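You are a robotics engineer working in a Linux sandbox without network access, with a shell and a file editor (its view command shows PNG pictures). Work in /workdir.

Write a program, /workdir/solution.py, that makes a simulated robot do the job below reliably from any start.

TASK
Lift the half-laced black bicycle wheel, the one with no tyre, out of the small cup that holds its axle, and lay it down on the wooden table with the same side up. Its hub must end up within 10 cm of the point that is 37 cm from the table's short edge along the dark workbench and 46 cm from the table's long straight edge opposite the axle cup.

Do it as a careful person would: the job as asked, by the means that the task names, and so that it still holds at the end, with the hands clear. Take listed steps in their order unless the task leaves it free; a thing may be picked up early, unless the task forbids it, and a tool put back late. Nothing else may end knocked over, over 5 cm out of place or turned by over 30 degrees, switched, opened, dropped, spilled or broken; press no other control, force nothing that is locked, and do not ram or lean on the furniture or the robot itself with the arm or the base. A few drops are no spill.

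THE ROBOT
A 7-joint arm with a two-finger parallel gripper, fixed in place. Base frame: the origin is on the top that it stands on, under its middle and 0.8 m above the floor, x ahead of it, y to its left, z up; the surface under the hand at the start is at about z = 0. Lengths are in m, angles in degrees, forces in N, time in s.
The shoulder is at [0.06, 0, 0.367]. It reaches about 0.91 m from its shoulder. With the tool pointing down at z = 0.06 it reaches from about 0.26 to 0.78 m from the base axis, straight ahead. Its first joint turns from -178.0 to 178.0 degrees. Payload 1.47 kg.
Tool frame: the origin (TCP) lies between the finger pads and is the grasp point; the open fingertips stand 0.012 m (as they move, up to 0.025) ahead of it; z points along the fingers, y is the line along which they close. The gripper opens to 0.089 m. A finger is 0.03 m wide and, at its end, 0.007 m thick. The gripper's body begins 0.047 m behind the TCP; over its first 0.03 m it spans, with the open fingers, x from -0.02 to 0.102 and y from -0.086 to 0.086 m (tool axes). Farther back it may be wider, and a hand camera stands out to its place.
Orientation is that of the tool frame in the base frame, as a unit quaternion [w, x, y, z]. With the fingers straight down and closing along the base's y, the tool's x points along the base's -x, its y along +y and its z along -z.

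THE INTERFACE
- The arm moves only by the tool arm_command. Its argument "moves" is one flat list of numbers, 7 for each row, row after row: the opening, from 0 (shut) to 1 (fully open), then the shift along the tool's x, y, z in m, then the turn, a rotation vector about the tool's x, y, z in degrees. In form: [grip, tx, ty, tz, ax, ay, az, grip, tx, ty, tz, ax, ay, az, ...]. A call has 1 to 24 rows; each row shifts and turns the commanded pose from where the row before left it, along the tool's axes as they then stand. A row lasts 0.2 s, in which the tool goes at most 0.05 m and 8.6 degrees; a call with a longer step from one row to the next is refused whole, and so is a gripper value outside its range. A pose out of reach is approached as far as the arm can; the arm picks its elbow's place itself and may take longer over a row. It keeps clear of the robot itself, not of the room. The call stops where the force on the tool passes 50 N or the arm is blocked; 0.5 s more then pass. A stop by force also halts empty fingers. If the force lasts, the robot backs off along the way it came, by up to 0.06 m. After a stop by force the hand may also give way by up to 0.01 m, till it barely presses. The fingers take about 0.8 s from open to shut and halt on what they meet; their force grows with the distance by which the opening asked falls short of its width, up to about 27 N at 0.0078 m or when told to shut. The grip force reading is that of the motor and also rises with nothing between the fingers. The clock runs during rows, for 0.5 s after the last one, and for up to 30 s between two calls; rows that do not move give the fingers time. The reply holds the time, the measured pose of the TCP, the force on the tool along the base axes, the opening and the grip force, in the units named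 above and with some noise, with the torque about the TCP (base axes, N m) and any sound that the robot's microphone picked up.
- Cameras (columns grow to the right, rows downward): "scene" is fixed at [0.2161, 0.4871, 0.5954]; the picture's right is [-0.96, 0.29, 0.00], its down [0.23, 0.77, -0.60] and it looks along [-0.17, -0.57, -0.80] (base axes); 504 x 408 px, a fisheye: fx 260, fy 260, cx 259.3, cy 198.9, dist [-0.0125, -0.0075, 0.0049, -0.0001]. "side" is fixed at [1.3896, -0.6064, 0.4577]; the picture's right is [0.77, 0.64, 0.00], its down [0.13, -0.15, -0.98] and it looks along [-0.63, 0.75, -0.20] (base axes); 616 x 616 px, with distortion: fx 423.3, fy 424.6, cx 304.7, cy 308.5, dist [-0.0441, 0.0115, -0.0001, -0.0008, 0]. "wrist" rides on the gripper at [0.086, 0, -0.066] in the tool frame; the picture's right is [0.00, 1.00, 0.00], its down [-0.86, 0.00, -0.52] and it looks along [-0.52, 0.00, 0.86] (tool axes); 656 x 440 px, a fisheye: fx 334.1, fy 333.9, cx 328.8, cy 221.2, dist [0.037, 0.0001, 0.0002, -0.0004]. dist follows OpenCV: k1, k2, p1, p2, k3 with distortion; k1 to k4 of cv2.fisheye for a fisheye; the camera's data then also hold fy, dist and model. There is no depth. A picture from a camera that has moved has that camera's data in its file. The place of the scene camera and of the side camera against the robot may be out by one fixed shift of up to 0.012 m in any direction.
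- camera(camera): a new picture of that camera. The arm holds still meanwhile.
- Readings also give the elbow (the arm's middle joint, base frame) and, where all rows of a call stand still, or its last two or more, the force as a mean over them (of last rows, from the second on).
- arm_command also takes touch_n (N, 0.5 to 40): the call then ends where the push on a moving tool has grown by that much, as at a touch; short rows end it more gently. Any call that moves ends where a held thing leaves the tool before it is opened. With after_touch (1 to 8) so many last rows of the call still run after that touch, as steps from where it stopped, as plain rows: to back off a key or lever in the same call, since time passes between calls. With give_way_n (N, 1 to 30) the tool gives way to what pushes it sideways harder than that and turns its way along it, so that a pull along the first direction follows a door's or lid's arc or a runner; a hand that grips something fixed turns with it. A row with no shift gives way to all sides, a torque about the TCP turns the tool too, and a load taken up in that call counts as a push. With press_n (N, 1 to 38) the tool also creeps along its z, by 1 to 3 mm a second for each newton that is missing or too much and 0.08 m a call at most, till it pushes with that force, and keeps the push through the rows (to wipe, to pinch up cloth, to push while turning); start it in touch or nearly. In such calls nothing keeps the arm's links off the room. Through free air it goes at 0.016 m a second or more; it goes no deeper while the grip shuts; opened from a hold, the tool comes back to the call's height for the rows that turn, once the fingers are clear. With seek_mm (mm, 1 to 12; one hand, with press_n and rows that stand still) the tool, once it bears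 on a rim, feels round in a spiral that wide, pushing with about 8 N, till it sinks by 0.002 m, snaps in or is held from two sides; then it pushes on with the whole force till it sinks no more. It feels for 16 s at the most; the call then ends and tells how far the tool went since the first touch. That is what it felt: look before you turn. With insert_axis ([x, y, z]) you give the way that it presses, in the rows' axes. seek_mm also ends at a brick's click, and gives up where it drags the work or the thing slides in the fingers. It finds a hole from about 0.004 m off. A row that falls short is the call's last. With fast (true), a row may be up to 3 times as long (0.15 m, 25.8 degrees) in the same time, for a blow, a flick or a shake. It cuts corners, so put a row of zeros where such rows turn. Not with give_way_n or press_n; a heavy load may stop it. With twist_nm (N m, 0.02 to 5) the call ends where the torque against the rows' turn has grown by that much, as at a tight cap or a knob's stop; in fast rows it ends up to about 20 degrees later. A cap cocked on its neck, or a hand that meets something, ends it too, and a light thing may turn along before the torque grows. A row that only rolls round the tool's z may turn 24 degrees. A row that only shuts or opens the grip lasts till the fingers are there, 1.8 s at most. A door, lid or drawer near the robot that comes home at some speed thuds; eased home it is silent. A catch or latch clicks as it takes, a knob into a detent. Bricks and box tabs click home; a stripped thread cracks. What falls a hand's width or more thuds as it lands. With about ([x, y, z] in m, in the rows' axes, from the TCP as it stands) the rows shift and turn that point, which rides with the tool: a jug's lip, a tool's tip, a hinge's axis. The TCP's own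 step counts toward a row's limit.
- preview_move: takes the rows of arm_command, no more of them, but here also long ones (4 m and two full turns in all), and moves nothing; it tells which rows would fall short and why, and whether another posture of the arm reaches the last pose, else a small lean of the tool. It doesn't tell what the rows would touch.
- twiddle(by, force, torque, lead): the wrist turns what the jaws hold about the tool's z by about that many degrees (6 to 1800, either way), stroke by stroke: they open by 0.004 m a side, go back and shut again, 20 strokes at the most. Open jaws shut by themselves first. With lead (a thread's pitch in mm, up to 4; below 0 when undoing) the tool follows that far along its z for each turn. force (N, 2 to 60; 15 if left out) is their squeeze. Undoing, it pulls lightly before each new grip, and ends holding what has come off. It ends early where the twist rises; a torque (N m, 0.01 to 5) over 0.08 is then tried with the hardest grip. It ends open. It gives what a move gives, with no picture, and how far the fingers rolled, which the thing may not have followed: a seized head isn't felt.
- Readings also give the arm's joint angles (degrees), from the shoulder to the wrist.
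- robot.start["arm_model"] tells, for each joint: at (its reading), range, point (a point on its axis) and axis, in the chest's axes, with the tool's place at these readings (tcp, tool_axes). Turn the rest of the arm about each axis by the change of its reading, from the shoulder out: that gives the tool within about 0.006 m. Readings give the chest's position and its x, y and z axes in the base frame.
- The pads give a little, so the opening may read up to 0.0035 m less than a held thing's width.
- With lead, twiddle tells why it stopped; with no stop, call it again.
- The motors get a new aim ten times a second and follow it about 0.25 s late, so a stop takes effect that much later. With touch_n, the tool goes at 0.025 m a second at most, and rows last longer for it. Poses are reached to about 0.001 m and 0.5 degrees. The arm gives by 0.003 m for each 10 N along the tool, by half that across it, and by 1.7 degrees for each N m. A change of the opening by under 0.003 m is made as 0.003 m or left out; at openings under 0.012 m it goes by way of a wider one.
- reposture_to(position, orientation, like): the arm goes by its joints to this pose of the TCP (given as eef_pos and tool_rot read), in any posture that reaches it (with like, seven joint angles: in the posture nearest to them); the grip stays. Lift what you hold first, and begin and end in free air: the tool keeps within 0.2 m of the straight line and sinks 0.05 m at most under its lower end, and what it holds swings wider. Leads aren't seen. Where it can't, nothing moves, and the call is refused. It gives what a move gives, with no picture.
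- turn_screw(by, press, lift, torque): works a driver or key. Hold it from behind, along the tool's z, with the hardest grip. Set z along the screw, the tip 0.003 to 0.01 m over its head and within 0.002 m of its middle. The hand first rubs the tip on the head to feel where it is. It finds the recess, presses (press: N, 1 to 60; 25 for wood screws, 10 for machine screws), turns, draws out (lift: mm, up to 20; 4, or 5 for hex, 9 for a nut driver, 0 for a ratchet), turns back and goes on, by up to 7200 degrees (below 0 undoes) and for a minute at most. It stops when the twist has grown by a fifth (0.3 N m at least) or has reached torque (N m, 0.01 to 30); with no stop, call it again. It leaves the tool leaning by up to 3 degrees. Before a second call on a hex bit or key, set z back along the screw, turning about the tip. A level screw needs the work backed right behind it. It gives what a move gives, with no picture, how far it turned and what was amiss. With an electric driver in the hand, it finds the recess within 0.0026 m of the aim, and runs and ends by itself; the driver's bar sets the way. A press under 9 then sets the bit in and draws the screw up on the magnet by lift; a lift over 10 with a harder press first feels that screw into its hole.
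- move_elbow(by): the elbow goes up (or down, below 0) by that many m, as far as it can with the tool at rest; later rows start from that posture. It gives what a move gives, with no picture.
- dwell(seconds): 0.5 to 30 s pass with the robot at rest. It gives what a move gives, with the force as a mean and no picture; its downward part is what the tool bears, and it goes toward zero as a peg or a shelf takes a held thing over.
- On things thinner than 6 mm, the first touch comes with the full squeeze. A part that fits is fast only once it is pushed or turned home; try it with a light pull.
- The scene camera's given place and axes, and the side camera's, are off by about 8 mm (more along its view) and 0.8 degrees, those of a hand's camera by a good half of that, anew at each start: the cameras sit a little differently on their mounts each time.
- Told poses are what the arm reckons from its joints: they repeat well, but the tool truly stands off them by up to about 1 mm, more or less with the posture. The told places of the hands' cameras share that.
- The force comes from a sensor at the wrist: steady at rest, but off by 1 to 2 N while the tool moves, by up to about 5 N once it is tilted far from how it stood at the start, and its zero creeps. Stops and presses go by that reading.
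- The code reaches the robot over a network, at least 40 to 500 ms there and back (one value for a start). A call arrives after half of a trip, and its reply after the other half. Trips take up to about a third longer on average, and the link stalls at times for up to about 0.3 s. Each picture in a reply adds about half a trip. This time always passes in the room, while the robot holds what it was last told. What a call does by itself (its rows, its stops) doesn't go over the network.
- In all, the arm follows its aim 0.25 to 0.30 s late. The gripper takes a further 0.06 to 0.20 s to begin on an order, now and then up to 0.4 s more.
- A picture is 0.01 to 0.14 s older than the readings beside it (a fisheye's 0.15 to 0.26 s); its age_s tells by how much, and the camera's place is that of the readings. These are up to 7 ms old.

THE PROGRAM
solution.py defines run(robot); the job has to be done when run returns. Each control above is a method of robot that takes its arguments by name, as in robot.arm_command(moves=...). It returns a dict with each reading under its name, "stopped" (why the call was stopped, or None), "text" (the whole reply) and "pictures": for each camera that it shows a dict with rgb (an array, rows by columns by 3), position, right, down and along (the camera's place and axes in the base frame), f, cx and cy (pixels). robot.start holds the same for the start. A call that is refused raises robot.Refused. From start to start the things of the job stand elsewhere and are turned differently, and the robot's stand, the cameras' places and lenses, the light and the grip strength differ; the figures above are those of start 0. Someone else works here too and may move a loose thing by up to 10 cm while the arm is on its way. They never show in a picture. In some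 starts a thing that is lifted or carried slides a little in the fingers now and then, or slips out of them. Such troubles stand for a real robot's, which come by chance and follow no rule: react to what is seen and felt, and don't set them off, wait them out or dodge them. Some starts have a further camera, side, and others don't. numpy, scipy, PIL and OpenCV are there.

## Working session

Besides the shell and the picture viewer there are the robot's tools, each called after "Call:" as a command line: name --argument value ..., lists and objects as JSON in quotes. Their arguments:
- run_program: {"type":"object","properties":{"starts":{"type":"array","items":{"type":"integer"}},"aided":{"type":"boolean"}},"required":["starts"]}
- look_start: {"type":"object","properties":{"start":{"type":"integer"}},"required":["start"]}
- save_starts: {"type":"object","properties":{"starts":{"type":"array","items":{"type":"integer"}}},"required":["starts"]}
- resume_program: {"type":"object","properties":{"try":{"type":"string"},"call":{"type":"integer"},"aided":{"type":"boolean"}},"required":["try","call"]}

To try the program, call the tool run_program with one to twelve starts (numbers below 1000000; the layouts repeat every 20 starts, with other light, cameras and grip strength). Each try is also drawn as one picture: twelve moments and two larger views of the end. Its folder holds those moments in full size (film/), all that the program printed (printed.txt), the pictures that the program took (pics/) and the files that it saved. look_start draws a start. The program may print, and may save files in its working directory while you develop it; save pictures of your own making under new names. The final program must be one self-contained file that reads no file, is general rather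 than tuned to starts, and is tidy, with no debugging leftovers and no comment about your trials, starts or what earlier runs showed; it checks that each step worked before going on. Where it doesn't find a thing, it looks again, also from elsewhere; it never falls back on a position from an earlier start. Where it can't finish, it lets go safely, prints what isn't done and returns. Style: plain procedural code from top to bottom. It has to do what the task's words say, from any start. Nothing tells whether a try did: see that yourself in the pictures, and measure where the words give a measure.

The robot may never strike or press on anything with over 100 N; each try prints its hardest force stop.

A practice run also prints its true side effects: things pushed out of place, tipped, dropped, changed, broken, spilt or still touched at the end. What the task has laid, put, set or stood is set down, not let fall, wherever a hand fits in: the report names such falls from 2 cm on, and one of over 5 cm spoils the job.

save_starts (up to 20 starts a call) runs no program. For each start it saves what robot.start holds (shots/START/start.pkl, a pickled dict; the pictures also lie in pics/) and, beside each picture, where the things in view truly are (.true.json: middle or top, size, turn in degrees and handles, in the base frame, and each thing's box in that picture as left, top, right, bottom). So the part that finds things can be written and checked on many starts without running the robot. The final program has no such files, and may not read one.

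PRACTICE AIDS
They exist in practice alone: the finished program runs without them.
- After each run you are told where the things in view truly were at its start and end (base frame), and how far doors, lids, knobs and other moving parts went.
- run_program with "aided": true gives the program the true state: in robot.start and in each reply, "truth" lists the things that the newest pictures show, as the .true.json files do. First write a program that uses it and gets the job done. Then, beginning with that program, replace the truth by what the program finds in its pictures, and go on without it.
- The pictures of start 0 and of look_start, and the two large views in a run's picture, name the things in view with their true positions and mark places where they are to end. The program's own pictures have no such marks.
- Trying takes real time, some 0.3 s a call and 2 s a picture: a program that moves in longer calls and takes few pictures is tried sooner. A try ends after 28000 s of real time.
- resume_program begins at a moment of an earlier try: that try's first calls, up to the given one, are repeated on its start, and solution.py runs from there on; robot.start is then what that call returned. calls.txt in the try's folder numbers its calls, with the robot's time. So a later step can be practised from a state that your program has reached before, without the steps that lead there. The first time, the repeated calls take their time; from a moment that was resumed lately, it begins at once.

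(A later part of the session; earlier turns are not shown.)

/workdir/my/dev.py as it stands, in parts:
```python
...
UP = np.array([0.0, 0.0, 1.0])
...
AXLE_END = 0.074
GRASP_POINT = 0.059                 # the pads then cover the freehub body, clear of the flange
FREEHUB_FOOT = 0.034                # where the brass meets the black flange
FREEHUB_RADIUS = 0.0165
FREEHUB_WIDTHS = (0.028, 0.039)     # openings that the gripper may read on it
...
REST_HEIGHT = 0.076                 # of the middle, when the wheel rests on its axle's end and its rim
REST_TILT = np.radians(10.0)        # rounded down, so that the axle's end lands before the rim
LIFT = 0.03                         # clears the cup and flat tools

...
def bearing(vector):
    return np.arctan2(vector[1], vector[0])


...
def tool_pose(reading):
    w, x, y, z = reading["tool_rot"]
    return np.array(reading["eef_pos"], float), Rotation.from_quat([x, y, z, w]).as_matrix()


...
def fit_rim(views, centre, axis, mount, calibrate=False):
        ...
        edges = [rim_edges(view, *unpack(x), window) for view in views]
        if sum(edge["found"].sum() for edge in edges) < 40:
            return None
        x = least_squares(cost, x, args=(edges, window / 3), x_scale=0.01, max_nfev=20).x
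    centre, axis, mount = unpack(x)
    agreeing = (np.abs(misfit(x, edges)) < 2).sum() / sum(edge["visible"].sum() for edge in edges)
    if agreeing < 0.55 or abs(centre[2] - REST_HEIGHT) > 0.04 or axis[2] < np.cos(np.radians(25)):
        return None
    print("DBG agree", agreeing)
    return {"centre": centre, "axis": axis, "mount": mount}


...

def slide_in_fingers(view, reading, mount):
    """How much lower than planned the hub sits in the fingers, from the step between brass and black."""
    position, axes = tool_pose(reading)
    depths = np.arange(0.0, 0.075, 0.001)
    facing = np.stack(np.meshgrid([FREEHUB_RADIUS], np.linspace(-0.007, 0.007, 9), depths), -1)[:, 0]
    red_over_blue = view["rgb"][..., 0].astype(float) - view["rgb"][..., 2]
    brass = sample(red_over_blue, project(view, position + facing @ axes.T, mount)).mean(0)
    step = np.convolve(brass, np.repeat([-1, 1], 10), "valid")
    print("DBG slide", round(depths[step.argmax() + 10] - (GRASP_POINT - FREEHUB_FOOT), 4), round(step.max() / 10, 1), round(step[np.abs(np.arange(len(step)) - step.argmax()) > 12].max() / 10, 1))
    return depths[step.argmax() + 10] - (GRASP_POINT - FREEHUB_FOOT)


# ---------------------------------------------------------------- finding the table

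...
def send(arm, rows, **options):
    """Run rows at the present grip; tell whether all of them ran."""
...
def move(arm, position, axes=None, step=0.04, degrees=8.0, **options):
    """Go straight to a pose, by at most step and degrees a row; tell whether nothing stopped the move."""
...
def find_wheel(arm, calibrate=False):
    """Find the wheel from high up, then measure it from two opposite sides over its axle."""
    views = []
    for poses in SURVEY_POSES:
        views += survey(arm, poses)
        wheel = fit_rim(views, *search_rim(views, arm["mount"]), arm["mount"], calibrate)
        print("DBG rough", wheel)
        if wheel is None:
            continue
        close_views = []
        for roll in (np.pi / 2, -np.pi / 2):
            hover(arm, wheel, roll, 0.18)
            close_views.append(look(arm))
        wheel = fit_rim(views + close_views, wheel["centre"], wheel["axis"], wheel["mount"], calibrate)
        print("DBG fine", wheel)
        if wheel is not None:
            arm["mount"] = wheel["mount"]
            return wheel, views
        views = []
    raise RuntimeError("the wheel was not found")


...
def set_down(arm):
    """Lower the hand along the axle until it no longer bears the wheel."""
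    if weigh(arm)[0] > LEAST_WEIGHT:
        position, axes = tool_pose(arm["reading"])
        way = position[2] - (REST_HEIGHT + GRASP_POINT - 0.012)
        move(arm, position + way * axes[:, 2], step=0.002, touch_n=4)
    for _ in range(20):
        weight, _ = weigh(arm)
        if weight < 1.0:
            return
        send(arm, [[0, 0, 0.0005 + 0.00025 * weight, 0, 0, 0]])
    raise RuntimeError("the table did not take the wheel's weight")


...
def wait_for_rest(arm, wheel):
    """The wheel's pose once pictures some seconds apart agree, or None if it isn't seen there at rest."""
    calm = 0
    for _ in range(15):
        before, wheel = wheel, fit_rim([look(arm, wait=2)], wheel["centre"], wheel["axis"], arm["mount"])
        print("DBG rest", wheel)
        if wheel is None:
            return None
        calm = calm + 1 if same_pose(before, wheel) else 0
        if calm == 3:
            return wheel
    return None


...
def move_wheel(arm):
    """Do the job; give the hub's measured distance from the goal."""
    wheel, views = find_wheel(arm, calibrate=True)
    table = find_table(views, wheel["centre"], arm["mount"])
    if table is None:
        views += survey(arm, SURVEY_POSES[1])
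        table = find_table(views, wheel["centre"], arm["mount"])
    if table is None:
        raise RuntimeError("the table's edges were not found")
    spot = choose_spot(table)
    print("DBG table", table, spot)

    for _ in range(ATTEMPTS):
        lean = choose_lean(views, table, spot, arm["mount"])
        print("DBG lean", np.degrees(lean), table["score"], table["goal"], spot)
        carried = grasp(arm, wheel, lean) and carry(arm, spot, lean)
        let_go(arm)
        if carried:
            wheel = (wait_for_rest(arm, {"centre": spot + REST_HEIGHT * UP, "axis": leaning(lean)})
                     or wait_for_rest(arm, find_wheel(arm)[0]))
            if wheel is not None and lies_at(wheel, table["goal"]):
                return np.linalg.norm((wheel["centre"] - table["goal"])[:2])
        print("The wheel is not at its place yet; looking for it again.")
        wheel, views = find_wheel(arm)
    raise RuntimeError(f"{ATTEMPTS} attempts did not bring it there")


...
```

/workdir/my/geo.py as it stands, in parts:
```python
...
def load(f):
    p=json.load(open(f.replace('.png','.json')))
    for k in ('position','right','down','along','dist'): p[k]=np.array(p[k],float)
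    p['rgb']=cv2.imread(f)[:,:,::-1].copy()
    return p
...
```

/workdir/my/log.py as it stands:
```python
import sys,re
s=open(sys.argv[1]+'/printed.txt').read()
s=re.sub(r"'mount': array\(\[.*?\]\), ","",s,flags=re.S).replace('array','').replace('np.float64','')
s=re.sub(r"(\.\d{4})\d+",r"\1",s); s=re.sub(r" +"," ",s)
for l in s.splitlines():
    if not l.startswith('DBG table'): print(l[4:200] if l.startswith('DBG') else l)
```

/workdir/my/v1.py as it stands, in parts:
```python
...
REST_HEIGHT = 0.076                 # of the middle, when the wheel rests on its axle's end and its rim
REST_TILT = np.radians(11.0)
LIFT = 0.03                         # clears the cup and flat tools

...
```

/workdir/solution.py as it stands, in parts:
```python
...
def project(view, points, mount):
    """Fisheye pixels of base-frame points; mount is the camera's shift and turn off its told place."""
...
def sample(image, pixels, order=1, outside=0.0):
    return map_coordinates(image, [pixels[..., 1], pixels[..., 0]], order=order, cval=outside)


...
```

```bash
cd /workdir && for s in 36 41 42 43 44 45 46 47; do echo == $s; grep -E "slide|shows|not at" runs/008_start$s/printed.txt | tr '\n' ';' | sed 's/DBG //g'; echo; done; python my/log.py runs/008_start47 | head -30; cat runs/008_start43/calls.txt | sed -n 45,62p; ls runs/008_start41/pics runs/008_start42/pics | grep png
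```

```text
== 36
shows 75 90 [0.5 0.5];slide -0.005 18.7 6.9;slide -0.005 20.2 6.5;slide -0.005 16.8 6.5;slide 0.002 18.2 6.1;slide 0.001 17.2 8.2;slide 0.001 17.6 7.7;
== 41
shows 79 98 [0.5 1. ];slide -0.003 15.6 7.8;slide -0.003 15.6 6.3;slide -0.003 16.0 6.4;slide -0.003 15.4 6.7;slide 0.005 13.5 12.9;slide -0.01 14.9 14.2;
== 42
shows 75 96 [0.5 1. ];slide 0.001 18.3 13.0;slide -0.006 17.9 8.3;slide 0.002 15.7 13.6;slide 0.001 16.4 6.4;slide -0.006 17.0 14.4;slide -0.005 17.2 13.6;
== 43
shows 82 104 [0.5 1. ];slide -0.006 19.1 7.2;slide 0.0 17.8 9.9;slide 0.0 18.9 13.3;slide -0.007 17.3 8.3;slide -0.007 17.1 7.7;slide -0.007 16.1 7.2;
== 44
shows 75 95 [0.5  1.25];slide 0.001 19.3 11.1;slide -0.006 17.6 6.2;slide -0.006 18.2 5.5;slide -0.006 16.9 5.4;slide -0.006 16.1 7.6;
== 45
shows 78 87 [0.5 0.5];slide -0.005 22.4 8.9;slide -0.005 19.8 5.5;slide -0.005 19.6 6.1;slide -0.006 16.0 6.5;slide -0.005 17.2 6.6;slide -0.006 15.4 7.0;
== 46
shows 78 95 [0.5 1. ];slide -0.002 15.6 6.2;slide 0.002 14.4 7.2;slide -0.005 14.2 12.8;slide -0.005 14.6 12.0;slide -0.005 16.0 11.6;slide -0.005 17.2 13.5;
== 47
shows 73 91 [0.5  0.75];slide 0.0 22.4 7.3;The wheel is not at its place yet; looking for it again.;shows 72 92 [0.5 1. ];slide -0.006 23.5 5.6;slide -0.006 20.4 4.8;slide -0.006 18.0 5.6;slide -0.006 18.9 4.9;slide -0.006 18.7 4.7;
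agree 0.9257
rough {'centre': ([0.6179, 0.1494, 0.0761]), 'axis': ([-0.1329, -0.1289, 0.9826 ]), 'axis': ([-0.1343, -0.1353, 0.9816 ]), 'to_bench': ([ 0.7071, -0.7071, 0. ]), 'to_long': ([-0.7071, -0.7071, 0. 
lean -135.0 0.7320 [ 0.4425 -0.1622 0. ] [ 0.4868 -0.1544 0. ]
shows 73 91 [0.5 0.75]
weigh 39.3 [0.6096, 0.1412, 0.1344] [0.3, -0.3, 0.3] [0.04, 0.06, 0.02] 0.089 0.0 None
slide 0.0 22.4 7.3
stop stopped in row 7: the held thing left the tool; the commanded pose is now the measured one [0.6075, 0.1374, 0.1633] [0.4, 1.2, -0.1] 0.0189
weigh 45.9 [0.6071, 0.1378, 0.1633] [1.7, 1.8, 0.0] [0.06, -0.04, -0.13] 0.0189 27.9 None
weigh 47.0 [0.6071, 0.1378, 0.1633] [1.7, 2.0, 0.1] [0.09, -0.12, -0.15] 0.0189 28.5 None
weigh 48.2 [0.6071, 0.1378, 0.1633] [1.8, 2.0, 0.1] [-0.03, 0.05, -0.06] 0.0189 27.6 None
The wheel is not at its place yet; looking for it again.
agree 0.9292
rough {'centre': ([0.6189, 0.1485, 0.0769]), 'axis': ([-0.1291, -0.1353, 0.9823]), 'axis': ([-0.1330, -0.1342, 0.9819]), 'axis': ([-0.0766, -0.1757, 0.9814]), 'axis': ([-0.0778, -0.1760, 0.9812]),
 -0.0091])}
Done: the wheel lies on the table, its hub 5.0 cm from the goal.
45 83.8 s dwell
46 84.1 s camera
47 85.6 s dwell
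48 90.5 s arm_command
49 91.8 s dwell
50 92.8 s arm_command
51 94.2 s dwell
52 96.4 s arm_command
53 99.2 s dwell
54 100.8 s arm_command
55 102.9 s arm_command
56 104.8 s arm_command
57 107.6 s dwell
58 107.9 s camera
59 109.5 s arm_command
60 111.1 s reposture_to
61 112.5 s dwell
62 112.8 s camera
000_scene.png
000_side.png
000_wrist.png
005_wrist.png
008_wrist.png
012_wrist.png
016_wrist.png
021_wrist.png
025_wrist.png
032_wrist.png
037_wrist.png
042_wrist.png
047_wrist.png
052_wrist.png
057_wrist.png
074_wrist.png
077_wrist.png
079_wrist.png
082_wrist.png
000_scene.png
000_side.png
000_wrist.png
005_wrist.png
008_wrist.png
012_wrist.png
016_wrist.png
021_wrist.png
025_wrist.png
032_wrist.png
037_wrist.png
042_wrist.png
047_wrist.png
052_wrist.png
057_wrist.png
074_wrist.png
077_wrist.png
079_wrist.png
082_wrist.png
```

```bash
cd /workdir && cat > my/t10.py <<'EOF'
import sys,glob; sys.path.insert(0,'my')
import numpy as np, cv2, geo
rows=[]
for d in sys.argv[2:]:
    ims=[]
    for f in sorted(glob.glob(d+'/pics/*wrist.png')):
        p=geo.load(f)
        if p['position'][2]<0.27 and f[-13:-10]!='000':
            im=p['rgb'][200:420,260:400].astype(float)
            im=(255*(im/255)**0.6).astype(np.uint8)[:,:,::-1].copy()
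            im=cv2.resize(im,None,fx=1.5,fy=1.5,interpolation=cv2.INTER_CUBIC)
            cv2.putText(im,d[-3:]+' '+f[-13:-10],(3,15),0,0.5,(0,255,255),1); ims.append(im)
    ims=ims[:7]
    while len(ims)<7: ims.append(np.zeros_like(ims[0]))
    rows.append(np.hstack(ims))
cv2.imwrite(sys.argv[1],np.vstack(rows))
EOF
python my/t10.py my/a.png runs/008_start41 runs/008_start42 runs/008_start43 runs/008_start47
```

```text
(no output)
```

View /workdir/my/a.png

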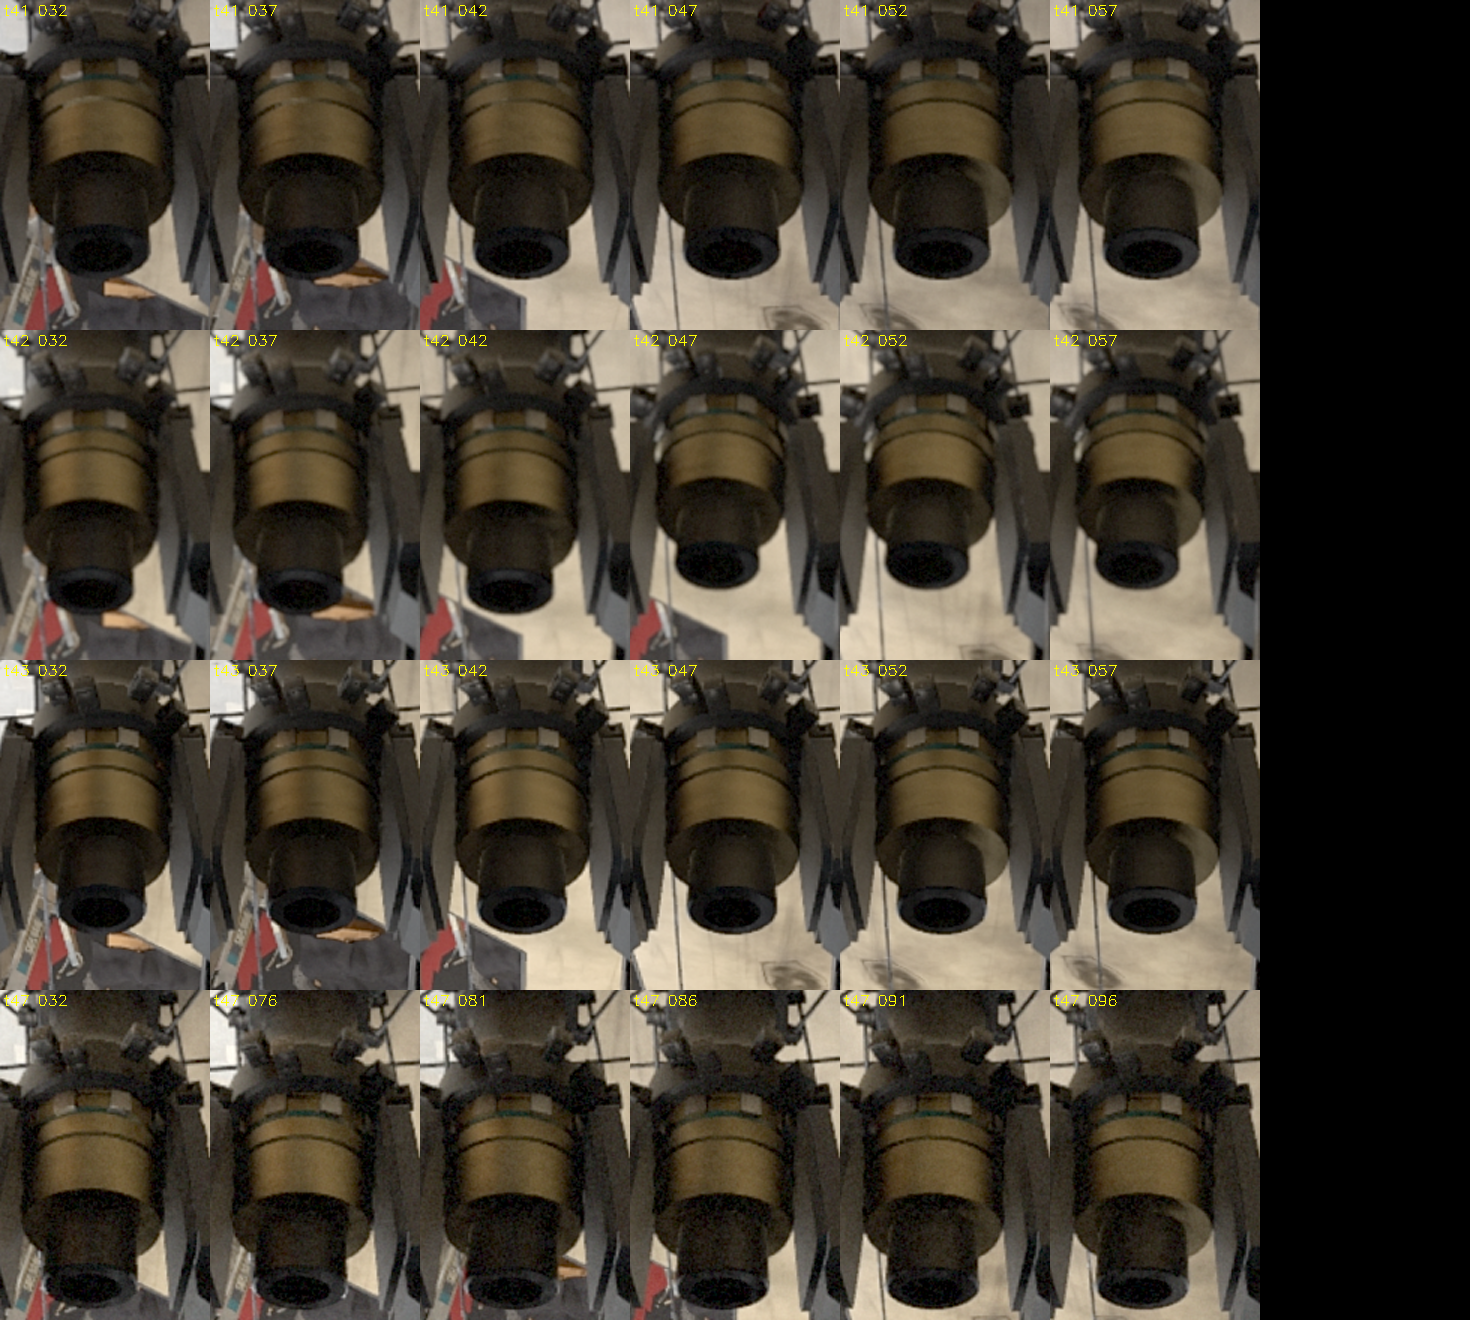

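```bash
cd /workdir && cat > my/t11.py <<'EOF'
import sys,json,glob,re; sys.path.insert(0,'my'); sys.path.insert(0,'.')
import numpy as np, cv2, geo
import solution as S
def tool_from_cam(p):
    Rc=np.column_stack([p['right'],p['down'],p['along']])
    t=np.radians(31.0)
    Rtc=np.column_stack([[0,1,0],[-np.cos(t),0,-np.sin(t)],[-np.sin(t),0,np.cos(t)]])
    Rt=Rc@Rtc.T
    return p['position']-Rt@[0.086,0,-0.066],Rt
for d in sys.argv[1:]:
    s=open(d+'/printed.txt').read()
    m=re.findall(r"'mount': array\(\[(.*?)\]\)",s,flags=re.S)[-1]
    mount=np.array([float(x) for x in m.split(',')])
    out=[]
    for f in sorted(glob.glob(d+'/pics/*wrist.png')):
        p=geo.load(f)
        if p['position'][2]>0.27 or f[-13:-10]=='000': continue
        pos,R=tool_from_cam(p)
        depths=np.arange(-0.02,0.04,0.001)
        facing=np.stack(np.meshgrid([0.0165],np.linspace(-0.007,0.007,9),depths),-1)[:,0]
        rb=p['rgb'][...,0].astype(float)-p['rgb'][...,2]
        b=S.sample(rb,S.project(p,pos+facing@R.T,mount)).mean(0)
        st=np.convolve(b,np.repeat([1,-1],8),'valid')/8
        out.append('%5.1f(%2.0f/%2.0f)'%(1000*depths[st.argmax()+8],st.max(),st[np.abs(np.arange(len(st))-st.argmax())>8].max()))
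    print(d[-7:],' '.join(out),np.round(mount*1000))
EOF
python my/t11.py runs/008_start*
```

```text
start36  -1.0(31/-0)  -1.0(31/-1)  -1.0(29/-0)   5.0(33/ 2)   5.0(34/ 3)   5.0(34/ 3) [  1.  -3.   8.   7. -11.   2.]
start41   1.0(29/ 1)   1.0(28/ 0)   1.0(29/ 0)   1.0(30/ 0)   1.0(27/ 0)   1.0(29/ 1) [ 1.  2. -0. -3.  6. -2.]
start42  -1.0(34/-2)  -1.0(34/-2)  -1.0(31/-2)   5.0(31/ 3)   5.0(34/ 4)   5.0(33/ 4) [ 3. -1. -6.  2.  7.  1.]
start43  -3.0(34/-2)  -3.0(30/-2)  -3.0(36/-3)  -3.0(33/-3)  -3.0(31/-2)  -3.0(30/-2) [  2.   1.  -7. -11.  -4. -11.]
start44  -2.0(32/-1)  -2.0(29/-2)  -2.0(30/-2)  -2.0(29/-1)  -2.0(29/-0) [-0. -1. -7.  5. -1.  2.]
start45  -1.0(32/ 1)  -1.0(26/ 2)  -1.0(28/-0)  -1.0(27/-2)  -1.0(28/-1)  -1.0(27/-1) [ 4. -7.  7.  3.  6. -0.]
start46   1.0(30/ 1)   6.0(29/ 2)   6.0(30/ 1)   6.0(29/ 1)   6.0(29/ 2)   6.0(32/ 3) [ 3.  2.  3. -7. -3.  1.]
start47  -1.0(34/-1)  -2.0(35/-1)  -2.0(29/ 0)  -2.0(30/-2)  -2.0(30/-2)  -2.0(28/-1) [ 4. -5.  1. -6. -6. -9.]
```

```bash
cd /workdir && python - <<'EOF'
s=open('my/dev.py').read()
i=s.index('def slide_in_fingers'); j=s.index('# ---------------------------------------------------------------- finding the table')
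s=s[:i]+'''def slide_in_fingers(view, reading, mount):
    """How far the top of the brass freehub body lies beyond the TCP: the step from the black cap to brass."""
    position, axes = tool_pose(reading)
    depths = np.arange(-0.02, 0.04, 0.001)
    facing = np.stack(np.meshgrid([FREEHUB_RADIUS], np.linspace(-0.007, 0.007, 9), depths), -1)[:, 0]
    red_over_blue = view["rgb"][..., 0].astype(float) - view["rgb"][..., 2]
    brass = sample(red_over_blue, project(view, position + facing @ axes.T, mount)).mean(0)
    step = np.convolve(brass, np.repeat([1, -1], 8), "valid")
    print("DBG slide", round(depths[step.argmax() + 8], 4), round(step.max() / 8, 1))
    return depths[step.argmax() + 8]


'''+s[j:]
s=s.replace('''GRASP_POINT = 0.059                 # the pads then cover the freehub body, clear of the flange
FREEHUB_FOOT = 0.034                # where the brass meets the black flange
''','''GRASP_POINT = 0.059                 # the top of the freehub body; the pads then stay clear of the flange
''')
open('my/dev.py','w').write(s)
EOF
cat > solution.py <<'EOF'
import numpy as np
def show(robot,tag):
    r=robot.camera(camera="wrist")
    w=[t for t in r["truth"] if "wheel" in str(t)]
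    print(tag,r["time_s"],r["eef_pos"],r["force"],r["torque"],r["opening"],str(w)[:200])
def run(robot):
    show(robot,"start")
    g=(robot.start["opening"]+0.005)/0.089
    robot.arm_command(moves=[g,0,0,0,0,0,0])
    for i in range(4):
        show(robot,"part"); robot.dwell(seconds=0.5)
    robot.arm_command(moves=[1,0,0,0,0,0,0])
    for i in range(6):
        show(robot,"open"); robot.dwell(seconds=0.5)
EOF
```

```text
(no output)
```

Call:
resume_program --try "runs/008_start43" --call 51 --aided true

```text
start 43: the program crashed; ended at 95 s after 1 calls; force stops 0; side effects: wheel is still touched; picture: runs/009_start43/film.png
truly, at the start (base frame, m): bicycle wheel middle [0.69, 0.15, 0.077], turned -64.0 degrees; lacing table top [0.262, -0.064, 0.0], turned -45.0 degrees; nipple dish middle [0.163, 0.248, 0.011], turned -45.0 degrees; bottle cap middle [0.092, 0.347, 0.089], turned -45.0 degrees
truly, at the end (base frame, m): bicycle wheel middle [0.514, -0.161, 0.074], turned -65.0 degrees; lacing table top [0.262, -0.064, 0.0], turned -45.0 degrees
Traceback (most recent call last):
  File "solution.py", line 7, in run
    show(robot,"start")
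    ~~~~^^^^^^^^^^^^^^^
  File "solution.py", line 5, in show
    print(tag,r["time_s"],r["eef_pos"],r["force"],r["torque"],r["opening"],str(w)[:200])
              ~^^^^^^^^^^
KeyError: 'time_s'
```

```bash
cd /workdir && cat > solution.py <<'EOF'
import numpy as np
def show(robot,tag):
    r=robot.dwell(seconds=0.5)
    c=robot.camera(camera="wrist")
    w=[t for t in c["truth"] if "wheel" in str(t)]
    print(tag,r["time_s"],r["eef_pos"],r["force"],r["torque"],r["opening"],str(w)[:130])
def run(robot):
    show(robot,"start")
    g=(robot.start["opening"]+0.005)/0.089
    robot.arm_command(moves=[g,0,0,0,0,0,0])
    for i in range(3):
        show(robot,"part")
    robot.arm_command(moves=[1,0,0,0,0,0,0])
    for i in range(6):
        show(robot,"open")
EOF
```

```text
(no output)
```

Call:
resume_program --try "runs/008_start43" --call 51 --aided true

```text
start 43: the program ran to its end; ended at 118 s after 22 calls; force stops 0; side effects: none; picture: runs/010_start43/film.png
truly, at the start (base frame, m): bicycle wheel middle [0.69, 0.15, 0.077], turned -64.0 degrees; lacing table top [0.262, -0.064, 0.0], turned -45.0 degrees; nipple dish middle [0.163, 0.248, 0.011], turned -45.0 degrees; bottle cap middle [0.092, 0.347, 0.089], turned -45.0 degrees
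truly, at the end (base frame, m): bicycle wheel middle [0.518, -0.164, 0.074], turned -65.0 degrees; lacing table top [0.262, -0.064, 0.0], turned -45.0 degrees
start 95.5 [0.5069, -0.1689, 0.1313] [-1.6, -0.1, 0.0] [0.03, -0.04, 0.05] 0.0348 [{'name': 'bicycle wheel', 'centre': [0.514, -0.161, 0.074], 'size': [0.635, 0.635, 0.148], 'yaw': -64.0, 'tilt': 10, 'foot_top_z'
part 100.4 [0.5061, -0.1678, 0.1317] [-0.4, 0.2, 0.1] [-0.02, -0.08, -0.01] 0.0392 [{'name': 'bicycle wheel', 'centre': [0.518, -0.164, 0.074], 'size': [0.635, 0.635, 0.148], 'yaw': -65.0, 'tilt': 10, 'foot_top_z'
part 102.2 [0.5061, -0.1678, 0.1317] [-0.5, 0.2, 0.2] [-0.03, -0.09, -0.01] 0.0392 [{'name': 'bicycle wheel', 'centre': [0.518, -0.164, 0.074], 'size': [0.635, 0.635, 0.148], 'yaw': -65.0, 'tilt': 10, 'foot_top_z'
part 104.1 [0.5061, -0.1678, 0.1317] [-0.4, 0.2, 0.2] [-0.03, -0.06, -0.01] 0.0392 [{'name': 'bicycle wheel', 'centre': [0.518, -0.164, 0.074], 'size': [0.635, 0.635, 0.148], 'yaw': -65.0, 'tilt': 10, 'foot_top_z'
open 107.6 [0.5061, -0.1678, 0.1317] [-0.4, 0.2, 0.1] [-0.03, -0.07, 0.0] 0.0888 [{'name': 'bicycle wheel', 'centre': [0.518, -0.164, 0.074], 'size': [0.635, 0.635, 0.148], 'yaw': -65.0, 'tilt': 10, 'foot_top_z'
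open 109.4 [0.5061, -0.1678, 0.1317] [-0.2, 0.4, 0.1] [-0.06, -0.04, -0.01] 0.0888 [{'name': 'bicycle wheel', 'centre': [0.518, -0.164, 0.074], 'size': [0.635, 0.635, 0.148], 'yaw': -65.0, 'tilt': 10, 'foot_top_z'
open 111.2 [0.5061, -0.1678, 0.1317] [-0.5, 0.4, 0.1] [-0.05, -0.08, -0.01] 0.0888 [{'name': 'bicycle wheel', 'centre': [0.518, -0.164, 0.074], 'size': [0.635, 0.635, 0.148], 'yaw': -65.0, 'tilt': 10, 'foot_top_z'
open 113.0 [0.5061, -0.1678, 0.1317] [-0.5, 0.4, 0.1] [-0.06, -0.08, -0.01] 0.0888 [{'name': 'bicycle wheel', 'centre': [0.518, -0.164, 0.074], 'size': [0.635, 0.635, 0.148], 'yaw': -65.0, 'tilt': 10, 'foot_top_z'
open 114.8 [0.5061, -0.1678, 0.1317] [-0.5, 0.2, 0.1] [-0.03, -0.09, -0.01] 0.0888 [{'name': 'bicycle wheel', 'centre': [0.518, -0.164, 0.074], 'size': [0.635, 0.635, 0.148], 'yaw': -65.0, 'tilt': 10, 'foot_top_z'
open 116.9 [0.5061, -0.1678, 0.1317] [-0.5, 0.4, -0.1] [-0.05, -0.08, -0.01] 0.0888 [{'name': 'bicycle wheel', 'centre': [0.518, -0.164, 0.074], 'size': [0.635, 0.635, 0.148], 'yaw': -65.0, 'tilt': 10, 'foot_top_z'
```

```bash
cd /workdir && python - <<'EOF'
s=open('my/dev.py').read()
def rep(a,b):
    global s
    assert s.count(a)==1,(s.count(a),a)
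    s=s.replace(a,b)
rep('''REST_TILT = np.radians(10.0)        # rounded down, so that the axle's end lands before the rim
''','''REST_TILT = np.radians(11.0)
''')
rep('''    """Lower the hand along the axle until it no longer bears the wheel."""''','''    """Lower the wheel along its axle till it touches, then creep straight down till the hand bears nothing."""''')
rep('''        send(arm, [[0, 0, 0.0005 + 0.00025 * weight, 0, 0, 0]])
''','''        move(arm, tool_pose(arm["reading"])[0] - (0.0004 + 0.00025 * weight) * UP)
''')
rep('''        print("DBG rest", wheel)''','''        print("DBG rest", wheel and (np.round(wheel["centre"], 4), np.degrees(bearing(wheel["axis"])).round(), np.degrees(np.arccos(wheel["axis"][2])).round(1)))''')
rep('''    print("DBG agree", agreeing)
''','')
rep('''    print("DBG table", table, spot)
''','')
rep('''        print("DBG rough", wheel)
''','')
rep('''        print("DBG fine", wheel)
''','''        print("DBG fine", wheel and (np.round(wheel["centre"], 4), np.degrees(bearing(wheel["axis"])).round(), np.degrees(np.arccos(wheel["axis"][2])).round(1), np.round(1000 * wheel["mount"])))
''')
s=s.replace('print("DBG','LOG("DBG').replace('LOG("DBG','print(file=open("dbg.txt", "a"), *("DBG')
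import re
out=[]
for l in s.splitlines():
    if '*("DBG' in l: l=l+')'
    out.append(l)
open('my/dev.py','w').write('\n'.join(out)+'\n')
EOF
cp my/dev.py solution.py; python -c "import solution"; grep -n DBG solution.py | cut -c1-150
```

```text
203:    print(file=open("dbg.txt", "a"), *("DBG shows", close.sum(), edges["visible"].sum(), np.percentile(np.abs(edges["offsets"][edges["visible"]]),
220:    print(file=open("dbg.txt", "a"), *("DBG slide", round(depths[step.argmax() + 8], 4), round(step.max() / 8, 1)))
314:            print(file=open("dbg.txt", "a"), *("DBG stop", arm["reading"]["stopped"], arm["reading"]["eef_pos"], arm["reading"]["force"], arm["rea
347:    r = arm["reading"]; print(file=open("dbg.txt", "a"), *("DBG weigh", r["time_s"], r["eef_pos"], r["force"], r["torque"], r["opening"], r["grasp
413:        print(file=open("dbg.txt", "a"), *("DBG fine", wheel and (np.round(wheel["centre"], 4), np.degrees(bearing(wheel["axis"])).round(), np.deg
504:        print(file=open("dbg.txt", "a"), *("DBG rest", wheel and (np.round(wheel["centre"], 4), np.degrees(bearing(wheel["axis"])).round(), np.deg
533:        print(file=open("dbg.txt", "a"), *("DBG lean", np.degrees(lean), table["score"], table["goal"], spot))
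```

Call:
run_program --starts '[43,48,49,50,51,52,53,54,55,56,57,58]'

```text
start 43: the program ran to its end; ended at 117 s after 64 calls; force stops 0; side effects: none; picture: runs/011_start43/film.png
truly, at the start (base frame, m): bicycle wheel middle [0.69, 0.15, 0.077], turned -64.0 degrees; lacing table top [0.262, -0.064, 0.0], turned -45.0 degrees; nipple dish middle [0.163, 0.248, 0.011], turned -45.0 degrees; bottle cap middle [0.092, 0.347, 0.089], turned -45.0 degrees
truly, at the end (base frame, m): bicycle wheel middle [0.517, -0.166, 0.074], turned -65.0 degrees; lacing table top [0.262, -0.064, 0.0], turned -45.0 degrees
Done: the wheel lies on the table, its hub 0.9 cm from the goal.

start 48: the program ran to its end; ended at 96 s after 64 calls; force stops 0; side effects: none; picture: runs/011_start48/film.png
truly, at the start (base frame, m): bicycle wheel middle [0.655, 0.185, 0.077], turned -64.0 degrees; lacing table top [0.226, -0.028, 0.0], turned -45.0 degrees; spoke box lid middle [0.135, 0.503, 0.058], turned to 115.0 degrees (shut 0.0, open 150.0); bottle cap middle [0.056, 0.382, 0.089], turned -45.0 degrees; nipple dish middle [0.127, 0.283, 0.011], turned -45.0 degrees; spoke box middle [0.109, 0.477, 0.015], turned -45.0 degrees; spare spoke middle [0.12, 0.488, 0.005], turned -139.0 degrees; oil bottle middle [0.056, 0.382, 0.047], turned -45.0 degrees; spare spoke middle [0.113, 0.481, 0.005], turned -139.0 degrees; spare spoke middle [0.106, 0.474, 0.005], turned -139.0 degrees; spare spoke middle [0.099, 0.467, 0.005], turned -139.0 degrees
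truly, at the end (base frame, m): bicycle wheel middle [0.501, -0.118, 0.074], turned -66.0 degrees; lacing table top [0.226, -0.028, 0.0], turned -45.0 degrees
truly, parts that move: spoke box lid turns from 0 (shut) to 150 (open) degrees: 115 at the start, 115 to 115 on the way, 115 at the end
Done: the wheel lies on the table, its hub 2.3 cm from the goal.

start 49: the program ran to its end; ended at 99 s after 62 calls; force stops 0; side effects: none; picture: runs/011_start49/film.png
truly, at the start (base frame, m): bicycle wheel middle [0.619, 0.15, 0.077], turned -64.0 degrees; lacing table top [0.191, -0.064, 0.0], turned -45.0 degrees
truly, at the end (base frame, m): bicycle wheel middle [0.488, -0.154, 0.074], turned -64.0 degrees; lacing table top [0.191, -0.064, 0.0], turned -45.0 degrees
Done: the wheel lies on the table, its hub 4.6 cm from the goal.

start 50: the program ran to its end; ended at 111 s after 66 calls; force stops 0; side effects: none; picture: runs/011_start50/film.png
truly, at the start (base frame, m): bicycle wheel middle [0.69, 0.15, 0.077], turned -64.0 degrees; lacing table top [0.262, -0.064, 0.0], turned -45.0 degrees
truly, at the end (base frame, m): bicycle wheel middle [0.517, -0.165, 0.074], turned -65.0 degrees; lacing table top [0.262, -0.064, 0.0], turned -45.0 degrees
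Done: the wheel lies on the table, its hub 0.9 cm from the goal.

start 51: the program ran to its end; ended at 118 s after 64 calls; force stops 0; side effects: none; picture: runs/011_start51/film.png
truly, at the start (base frame, m): bicycle wheel middle [0.69, 0.15, 0.077], turned -64.0 degrees; lacing table top [0.262, -0.064, 0.0], turned -45.0 degrees
truly, at the end (base frame, m): bicycle wheel middle [0.517, -0.17, 0.074], turned -65.0 degrees; lacing table top [0.262, -0.064, 0.0], turned -45.0 degrees
Done: the wheel lies on the table, its hub 0.9 cm from the goal.

start 52: the program ran to its end; ended at 103 s after 60 calls; force stops 0; side effects: none; picture: runs/011_start52/film.png
truly, at the start (base frame, m): bicycle wheel middle [0.655, 0.115, 0.077], turned -64.0 degrees; lacing table top [0.226, -0.099, 0.0], turned -45.0 degrees
truly, at the end (base frame, m): bicycle wheel middle [0.503, -0.198, 0.074], turned -65.0 degrees; lacing table top [0.226, -0.099, 0.0], turned -45.0 degrees
Done: the wheel lies on the table, its hub 2.6 cm from the goal.

start 53: the program ran to its end; ended at 114 s after 64 calls; force stops 0; side effects: none; picture: runs/011_start53/film.png
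truly, at the start (base frame, m): bicycle wheel middle [0.69, 0.15, 0.077], turned -64.0 degrees; lacing table top [0.262, -0.064, 0.0], turned -45.0 degrees; nipple dish middle [0.163, 0.248, 0.011], turned -45.0 degrees
truly, at the end (base frame, m): bicycle wheel middle [0.514, -0.161, 0.074], turned -64.0 degrees; lacing table top [0.262, -0.064, 0.0], turned -45.0 degrees
Done: the wheel lies on the table, its hub 0.3 cm from the goal.

start 54: the program ran to its end; ended at 262 s after 145 calls; force stops 0; side effects: none; picture: runs/011_start54/film.png
truly, at the start (base frame, m): bicycle wheel middle [0.69, 0.079, 0.077], turned -64.0 degrees; lacing table top [0.262, -0.134, 0.0], turned -45.0 degrees; nipple dish middle [0.163, 0.177, 0.011], turned -45.0 degrees
truly, at the end (base frame, m): bicycle wheel middle [0.516, -0.234, 0.074], turned -70.0 degrees; lacing table top [0.262, -0.134, 0.0], turned -45.0 degrees
The wheel is not at its place yet; looking for it again.
The wheel is not at its place yet; looking for it again.
Done: the wheel lies on the table, its hub 0.5 cm from the goal.

start 55: the program ran to its end; ended at 93 s after 58 calls; force stops 0; side effects: none; picture: runs/011_start55/film.png
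truly, at the start (base frame, m): bicycle wheel middle [0.619, 0.15, 0.077], turned -64.0 degrees; lacing table top [0.191, -0.064, 0.0], turned -45.0 degrees
truly, at the end (base frame, m): bicycle wheel middle [0.487, -0.154, 0.074], turned -65.0 degrees; lacing table top [0.191, -0.064, 0.0], turned -45.0 degrees
Done: the wheel lies on the table, its hub 4.4 cm from the goal.

start 56: the program ran to its end; ended at 111 s after 64 calls; force stops 0; side effects: none; picture: runs/011_start56/film.png
truly, at the start (base frame, m): bicycle wheel middle [0.69, 0.221, 0.077], turned -64.0 degrees; lacing table top [0.262, 0.007, 0.0], turned -45.0 degrees; bottle cap middle [0.092, 0.417, 0.089], turned -45.0 degrees; spoke box lid middle [0.171, 0.539, 0.058], turned to 115.0 degrees (shut 0.0, open 150.0); nipple dish middle [0.163, 0.318, 0.011], turned -45.0 degrees; oil bottle middle [0.092, 0.417, 0.047], turned -45.0 degrees; spoke box middle [0.145, 0.513, 0.015], turned -45.0 degrees; spare spoke middle [0.155, 0.523, 0.005], turned -139.0 degrees; spare spoke middle [0.148, 0.516, 0.005], turned -139.0 degrees; spare spoke middle [0.141, 0.509, 0.005], turned -139.0 degrees; spare spoke middle [0.134, 0.502, 0.005], turned -139.0 degrees
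truly, at the end (base frame, m): bicycle wheel middle [0.518, -0.094, 0.074], turned -64.0 degrees; lacing table top [0.262, 0.007, 0.0], turned -45.0 degrees
truly, parts that move: spoke box lid turns from 0 (shut) to 150 (open) degrees: 115 at the start, 115 to 115 on the way, 115 at the end
Done: the wheel lies on the table, its hub 0.9 cm from the goal.

start 57: the program ran to its end; ended at 111 s after 64 calls; force stops 0; side effects: none; picture: runs/011_start57/film.png
truly, at the start (base frame, m): bicycle wheel middle [0.69, 0.079, 0.077], turned -64.0 degrees; lacing table top [0.262, -0.134, 0.0], turned -45.0 degrees; nipple dish middle [0.163, 0.177, 0.011], turned -45.0 degrees
truly, at the end (base frame, m): bicycle wheel middle [0.513, -0.232, 0.074], turned -66.0 degrees; lacing table top [0.262, -0.134, 0.0], turned -45.0 degrees
Done: the wheel lies on the table, its hub 0.3 cm from the goal.

start 58: the program ran to its end; ended at 124 s after 66 calls; force stops 0; side effects: none; picture: runs/011_start58/film.png
truly, at the start (base frame, m): bicycle wheel middle [0.761, 0.15, 0.077], turned -64.0 degrees; lacing table top [0.332, -0.064, 0.0], turned -45.0 degrees; nipple dish middle [0.233, 0.248, 0.011], turned -45.0 degrees
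truly, at the end (base frame, m): bicycle wheel middle [0.584, -0.167, 0.074], turned -65.0 degrees; lacing table top [0.332, -0.064, 0.0], turned -45.0 degrees
Done: the wheel lies on the table, its hub 0.4 cm from the goal.
```

```bash
cd /workdir && ls runs/011_start54; sed 's/DBG //; s/array//g; s/np.float64//g' runs/011_start54/dbg.txt | cut -c1-230; for d in runs/011_*; do echo $d $(grep slide $d/dbg.txt | awk '{print $3*1000}') '|' $(grep shows $d/dbg.txt | awk '{print $3"/"$4}') '|' $(grep lean $d/dbg.txt | awk '{print $3, substr($4,1,4)}') '|' $(grep rest $d/dbg.txt | tail -1| sed 's/array//; s/np.float64//g'); done
```

```text
calls.txt
dbg.txt
film
film.png
pics
printed.txt
solution.py
fine (([0.6897, 0.0801, 0.077 ]), (-135.0), (10.9), ([-2., -0.,  4., -7., -9.,  1.]))
lean -135.0 0.7619786140839933 [ 0.51289553 -0.23100053  0.        ] [ 0.51289553 -0.23100053  0.        ]
shows 76 94 [0.5 1. ]
weigh 44.8 [0.6827, 0.072, 0.1353] [1.0, -0.4, -0.1] [0.07, 0.14, 0.03] 0.089 0.0 None
slide 0.0 30.9
weigh 52.5 [0.6778, 0.0682, 0.1635] [0.6, -0.3, -8.8] [-0.01, 0.17, 0.02] 0.0349 27.9 None
slide -0.001 30.9
stop stopped in row 8: the force on the tool changed by as much as was asked; the commanded pose now lies on the row's line, as far along as the tool got [0.6635, 0.0418, 0.165] [0.3, 0.1, -0.4] 0.0352
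weigh 58.3 [0.663, 0.0416, 0.1642] [-0.8, -1.1, 0.1] [-0.19, 0.14, -0.04] 0.0189 27.9 None
weigh 59.7 [0.663, 0.0418, 0.1642] [-0.3, -1.5, -0.4] [-0.12, 0.18, -0.01] 0.0189 27.7 None
weigh 61.0 [0.6631, 0.0418, 0.1642] [-0.5, -1.2, -0.3] [-0.14, 0.14, -0.01] 0.0189 28.2 None
fine (([0.6805, 0.0461, 0.0742]), (-102.0), (10.4), ([-2., -0.,  4., -7., -9.,  1.]))
lean -135.0 0.7619786140839933 [ 0.51289553 -0.23100053  0.        ] [ 0.51289553 -0.23100053  0.        ]
shows 80 95 [0.5 1. ]
weigh 112.9 [0.6784, 0.037, 0.132] [0.3, -0.1, -0.6] [0.04, 0.05, 0.0] 0.0883 0.0 None
slide -0.001 34.1
weigh 120.6 [0.6769, 0.0316, 0.1611] [0.3, 0.0, -9.4] [-0.05, 0.08, 0.01] 0.0349 27.8 None
slide -0.001 31.8
stop stopped in row 14: the force on the tool changed by as much as was asked; the commanded pose now lies on the row's line, as far along as the tool got [0.6434, -0.021, 0.162] [0.7, -0.4, -8.9] 0.0333
weigh 127.5 [0.6438, -0.0206, 0.1623] [0.3, -0.1, -8.7] [-0.04, 0.1, 0.0] 0.0333 28.0 None
slide 0.006 31.7
stop stopped in row 21: the force on the tool changed by as much as was asked; the commanded pose now lies on the row's line, as far along as the tool got [0.5942, -0.0987, 0.162] [0.6, -0.2, -9.0] 0.0314
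weigh 135.8 [0.5941, -0.0983, 0.162] [0.5, 0.0, -9.0] [-0.03, 0.15, 0.01] 0.0314 27.8 None
slide 0.017 32.7
weigh 139.0 [0.5941, -0.0983, 0.162] [0.4, -0.3, -8.9] [0.02, 0.14, 0.01] 0.0314 28.2 None
stop stopped in row 8: the force on the tool changed by as much as was asked; the commanded pose now lies on the row's line, as far along as the tool got [0.5951, -0.0965, 0.1522] [0.3, -0.7, -7.6] 0.0314
weigh 142.9 [0.5954, -0.0966, 0.1522] [0.9, -0.4, -8.9] [0.03, 0.19, 0.02] 0.0314 28.6 None
weigh 145.4 [0.5957, -0.0967, 0.1522] [0.2, -0.7, -0.6] [-0.03, 0.1, 0.02] 0.0314 27.5 None
fine (([ 0.6097, -0.0858,  0.0741]), (-31.0), (0.3), ([-2., -0.,  4., -7., -9.,  1.]))
lean -135.0 0.7619786140839933 [ 0.51289553 -0.23100053  0.        ] [ 0.51289553 -0.23100053  0.        ]
shows 90 95 [0.5 0.5]
weigh 198.5 [0.6097, -0.086, 0.1326] [0.2, 0.1, 0.4] [0.01, 0.03, 0.01] 0.089 0.2 None
slide -0.001 34.8
weigh 205.8 [0.6091, -0.0855, 0.1621] [0.6, -0.2, -8.7] [0.06, 0.11, 0.01] 0.0339 27.5 None
slide -0.001 31.3
weigh 214.7 [0.5442, -0.1803, 0.1637] [0.6, 0.0, -8.8] [-0.01, 0.14, 0.0] 0.0339 27.5 None
slide 0.0 31.9
weigh 222.2 [0.5008, -0.2436, 0.1629] [0.7, 0.2, -8.5] [-0.07, 0.19, 0.01] 0.0339 27.8 None
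slide -0.001 29.9
weigh 225.4 [0.5008, -0.2436, 0.1629] [0.7, 0.3, -8.9] [-0.07, 0.2, 0.01] 0.0339 27.9 None
stop stopped in row 18: the force on the tool changed by as much as was asked; the commanded pose now lies on the row's line, as far along as the tool got [0.5056, -0.239, 0.132] [1.1, 0.1, -8.5] 0.0339
weigh 231.3 [0.5057, -0.2393, 0.1322] [1.1, 0.3, -8.9] [-0.09, 0.25, -0.01] 0.0339 27.5 None
weigh 233.7 [0.5062, -0.2397, 0.1321] [0.9, -0.2, -0.9] [0.01, 0.1, 0.01] 0.0339 27.6 None
weigh 236.2 [0.5062, -0.2398, 0.1321] [0.1, 0.6, 2.9] [-0.03, 0.16, -0.04] 0.0339 27.9 None
rest (([ 0.5138, -0.2363,  0.0734]), (-122.0), (11.1))
rest (([ 0.5152, -0.2365,  0.0735]), (-121.0), (11.0))
rest (([ 0.5141, -0.2357,  0.0735]), (-122.0), (11.0))
rest (([ 0.5141, -0.2359,  0.0736]), (-122.0), (11.0))
runs/011_start43 -2 -2 -2 -2 0 0 | 83/104 | -135.0 0.76 | DBG rest (([ 0.5163, -0.1703, 0.0725]), (-115.0), (11.2))
runs/011_start48 -1 -1 -1 7 7 7 | 73/93 | -135.0 0.75 | DBG rest (([ 0.5027, -0.1226, 0.0734]), (-138.0), (10.9))
runs/011_start49 -1 -2 -2 -2 -1 | 75/96 | -135.0 0.74 | DBG rest (([ 0.4893, -0.157 , 0.0732]), (-125.0), (11.0))
runs/011_start50 -2 -3 -3 -3 -3 -3 | 77/92 | -135.0 0.77 | DBG rest (([ 0.5173, -0.1689, 0.0729]), (-113.0), (11.2))
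runs/011_start51 0 -1 -1 -1 -1 -1 | 80/98 | -134.5 0.74 | DBG rest (([ 0.5177, -0.1739, 0.0722]), (-114.0), (11.1))
runs/011_start52 -1 -1 -1 -1 -1 | 77/90 | -135.0 0.78 | DBG rest (([ 0.5037, -0.2029, 0.0733]), (-112.0), (11.2))
runs/011_start53 -2 -2 -3 -3 -3 -3 | 76/98 | -135.0 0.76 | DBG rest (([ 0.5138, -0.1625, 0.0734]), (-137.0), (10.9))
runs/011_start54 0 -1 -1 -1 6 17 -1 -1 0 -1 | 76/94 80/95 90/95 | -135.0 0.76 -135.0 0.76 -135.0 0.76 | DBG rest (([ 0.5141, -0.2359, 0.0736]), (-122.0), (11.0))
runs/011_start55 -1 -1 -2 -1 -1 | 74/92 | -135.0 0.73 | DBG rest (([ 0.4854, -0.1534, 0.0732]), (-134.0), (10.9))
runs/011_start56 -1 -1 -1 -1 -1 -1 | 73/87 | -135.0 0.75 | DBG rest (([ 0.5182, -0.0982, 0.0727]), (-111.0), (10.9))
runs/011_start57 -1 -2 -2 -1 -1 -1 | 81/100 | -135.0 0.77 | DBG rest (([ 0.5109, -0.2345, 0.0735]), (-141.0), (10.9))
runs/011_start58 1 1 0 0 0 0 | 76/94 | -134.5 0.74 | DBG rest (([ 0.5823, -0.1694, 0.0728]), (-140.0), (10.9))
```

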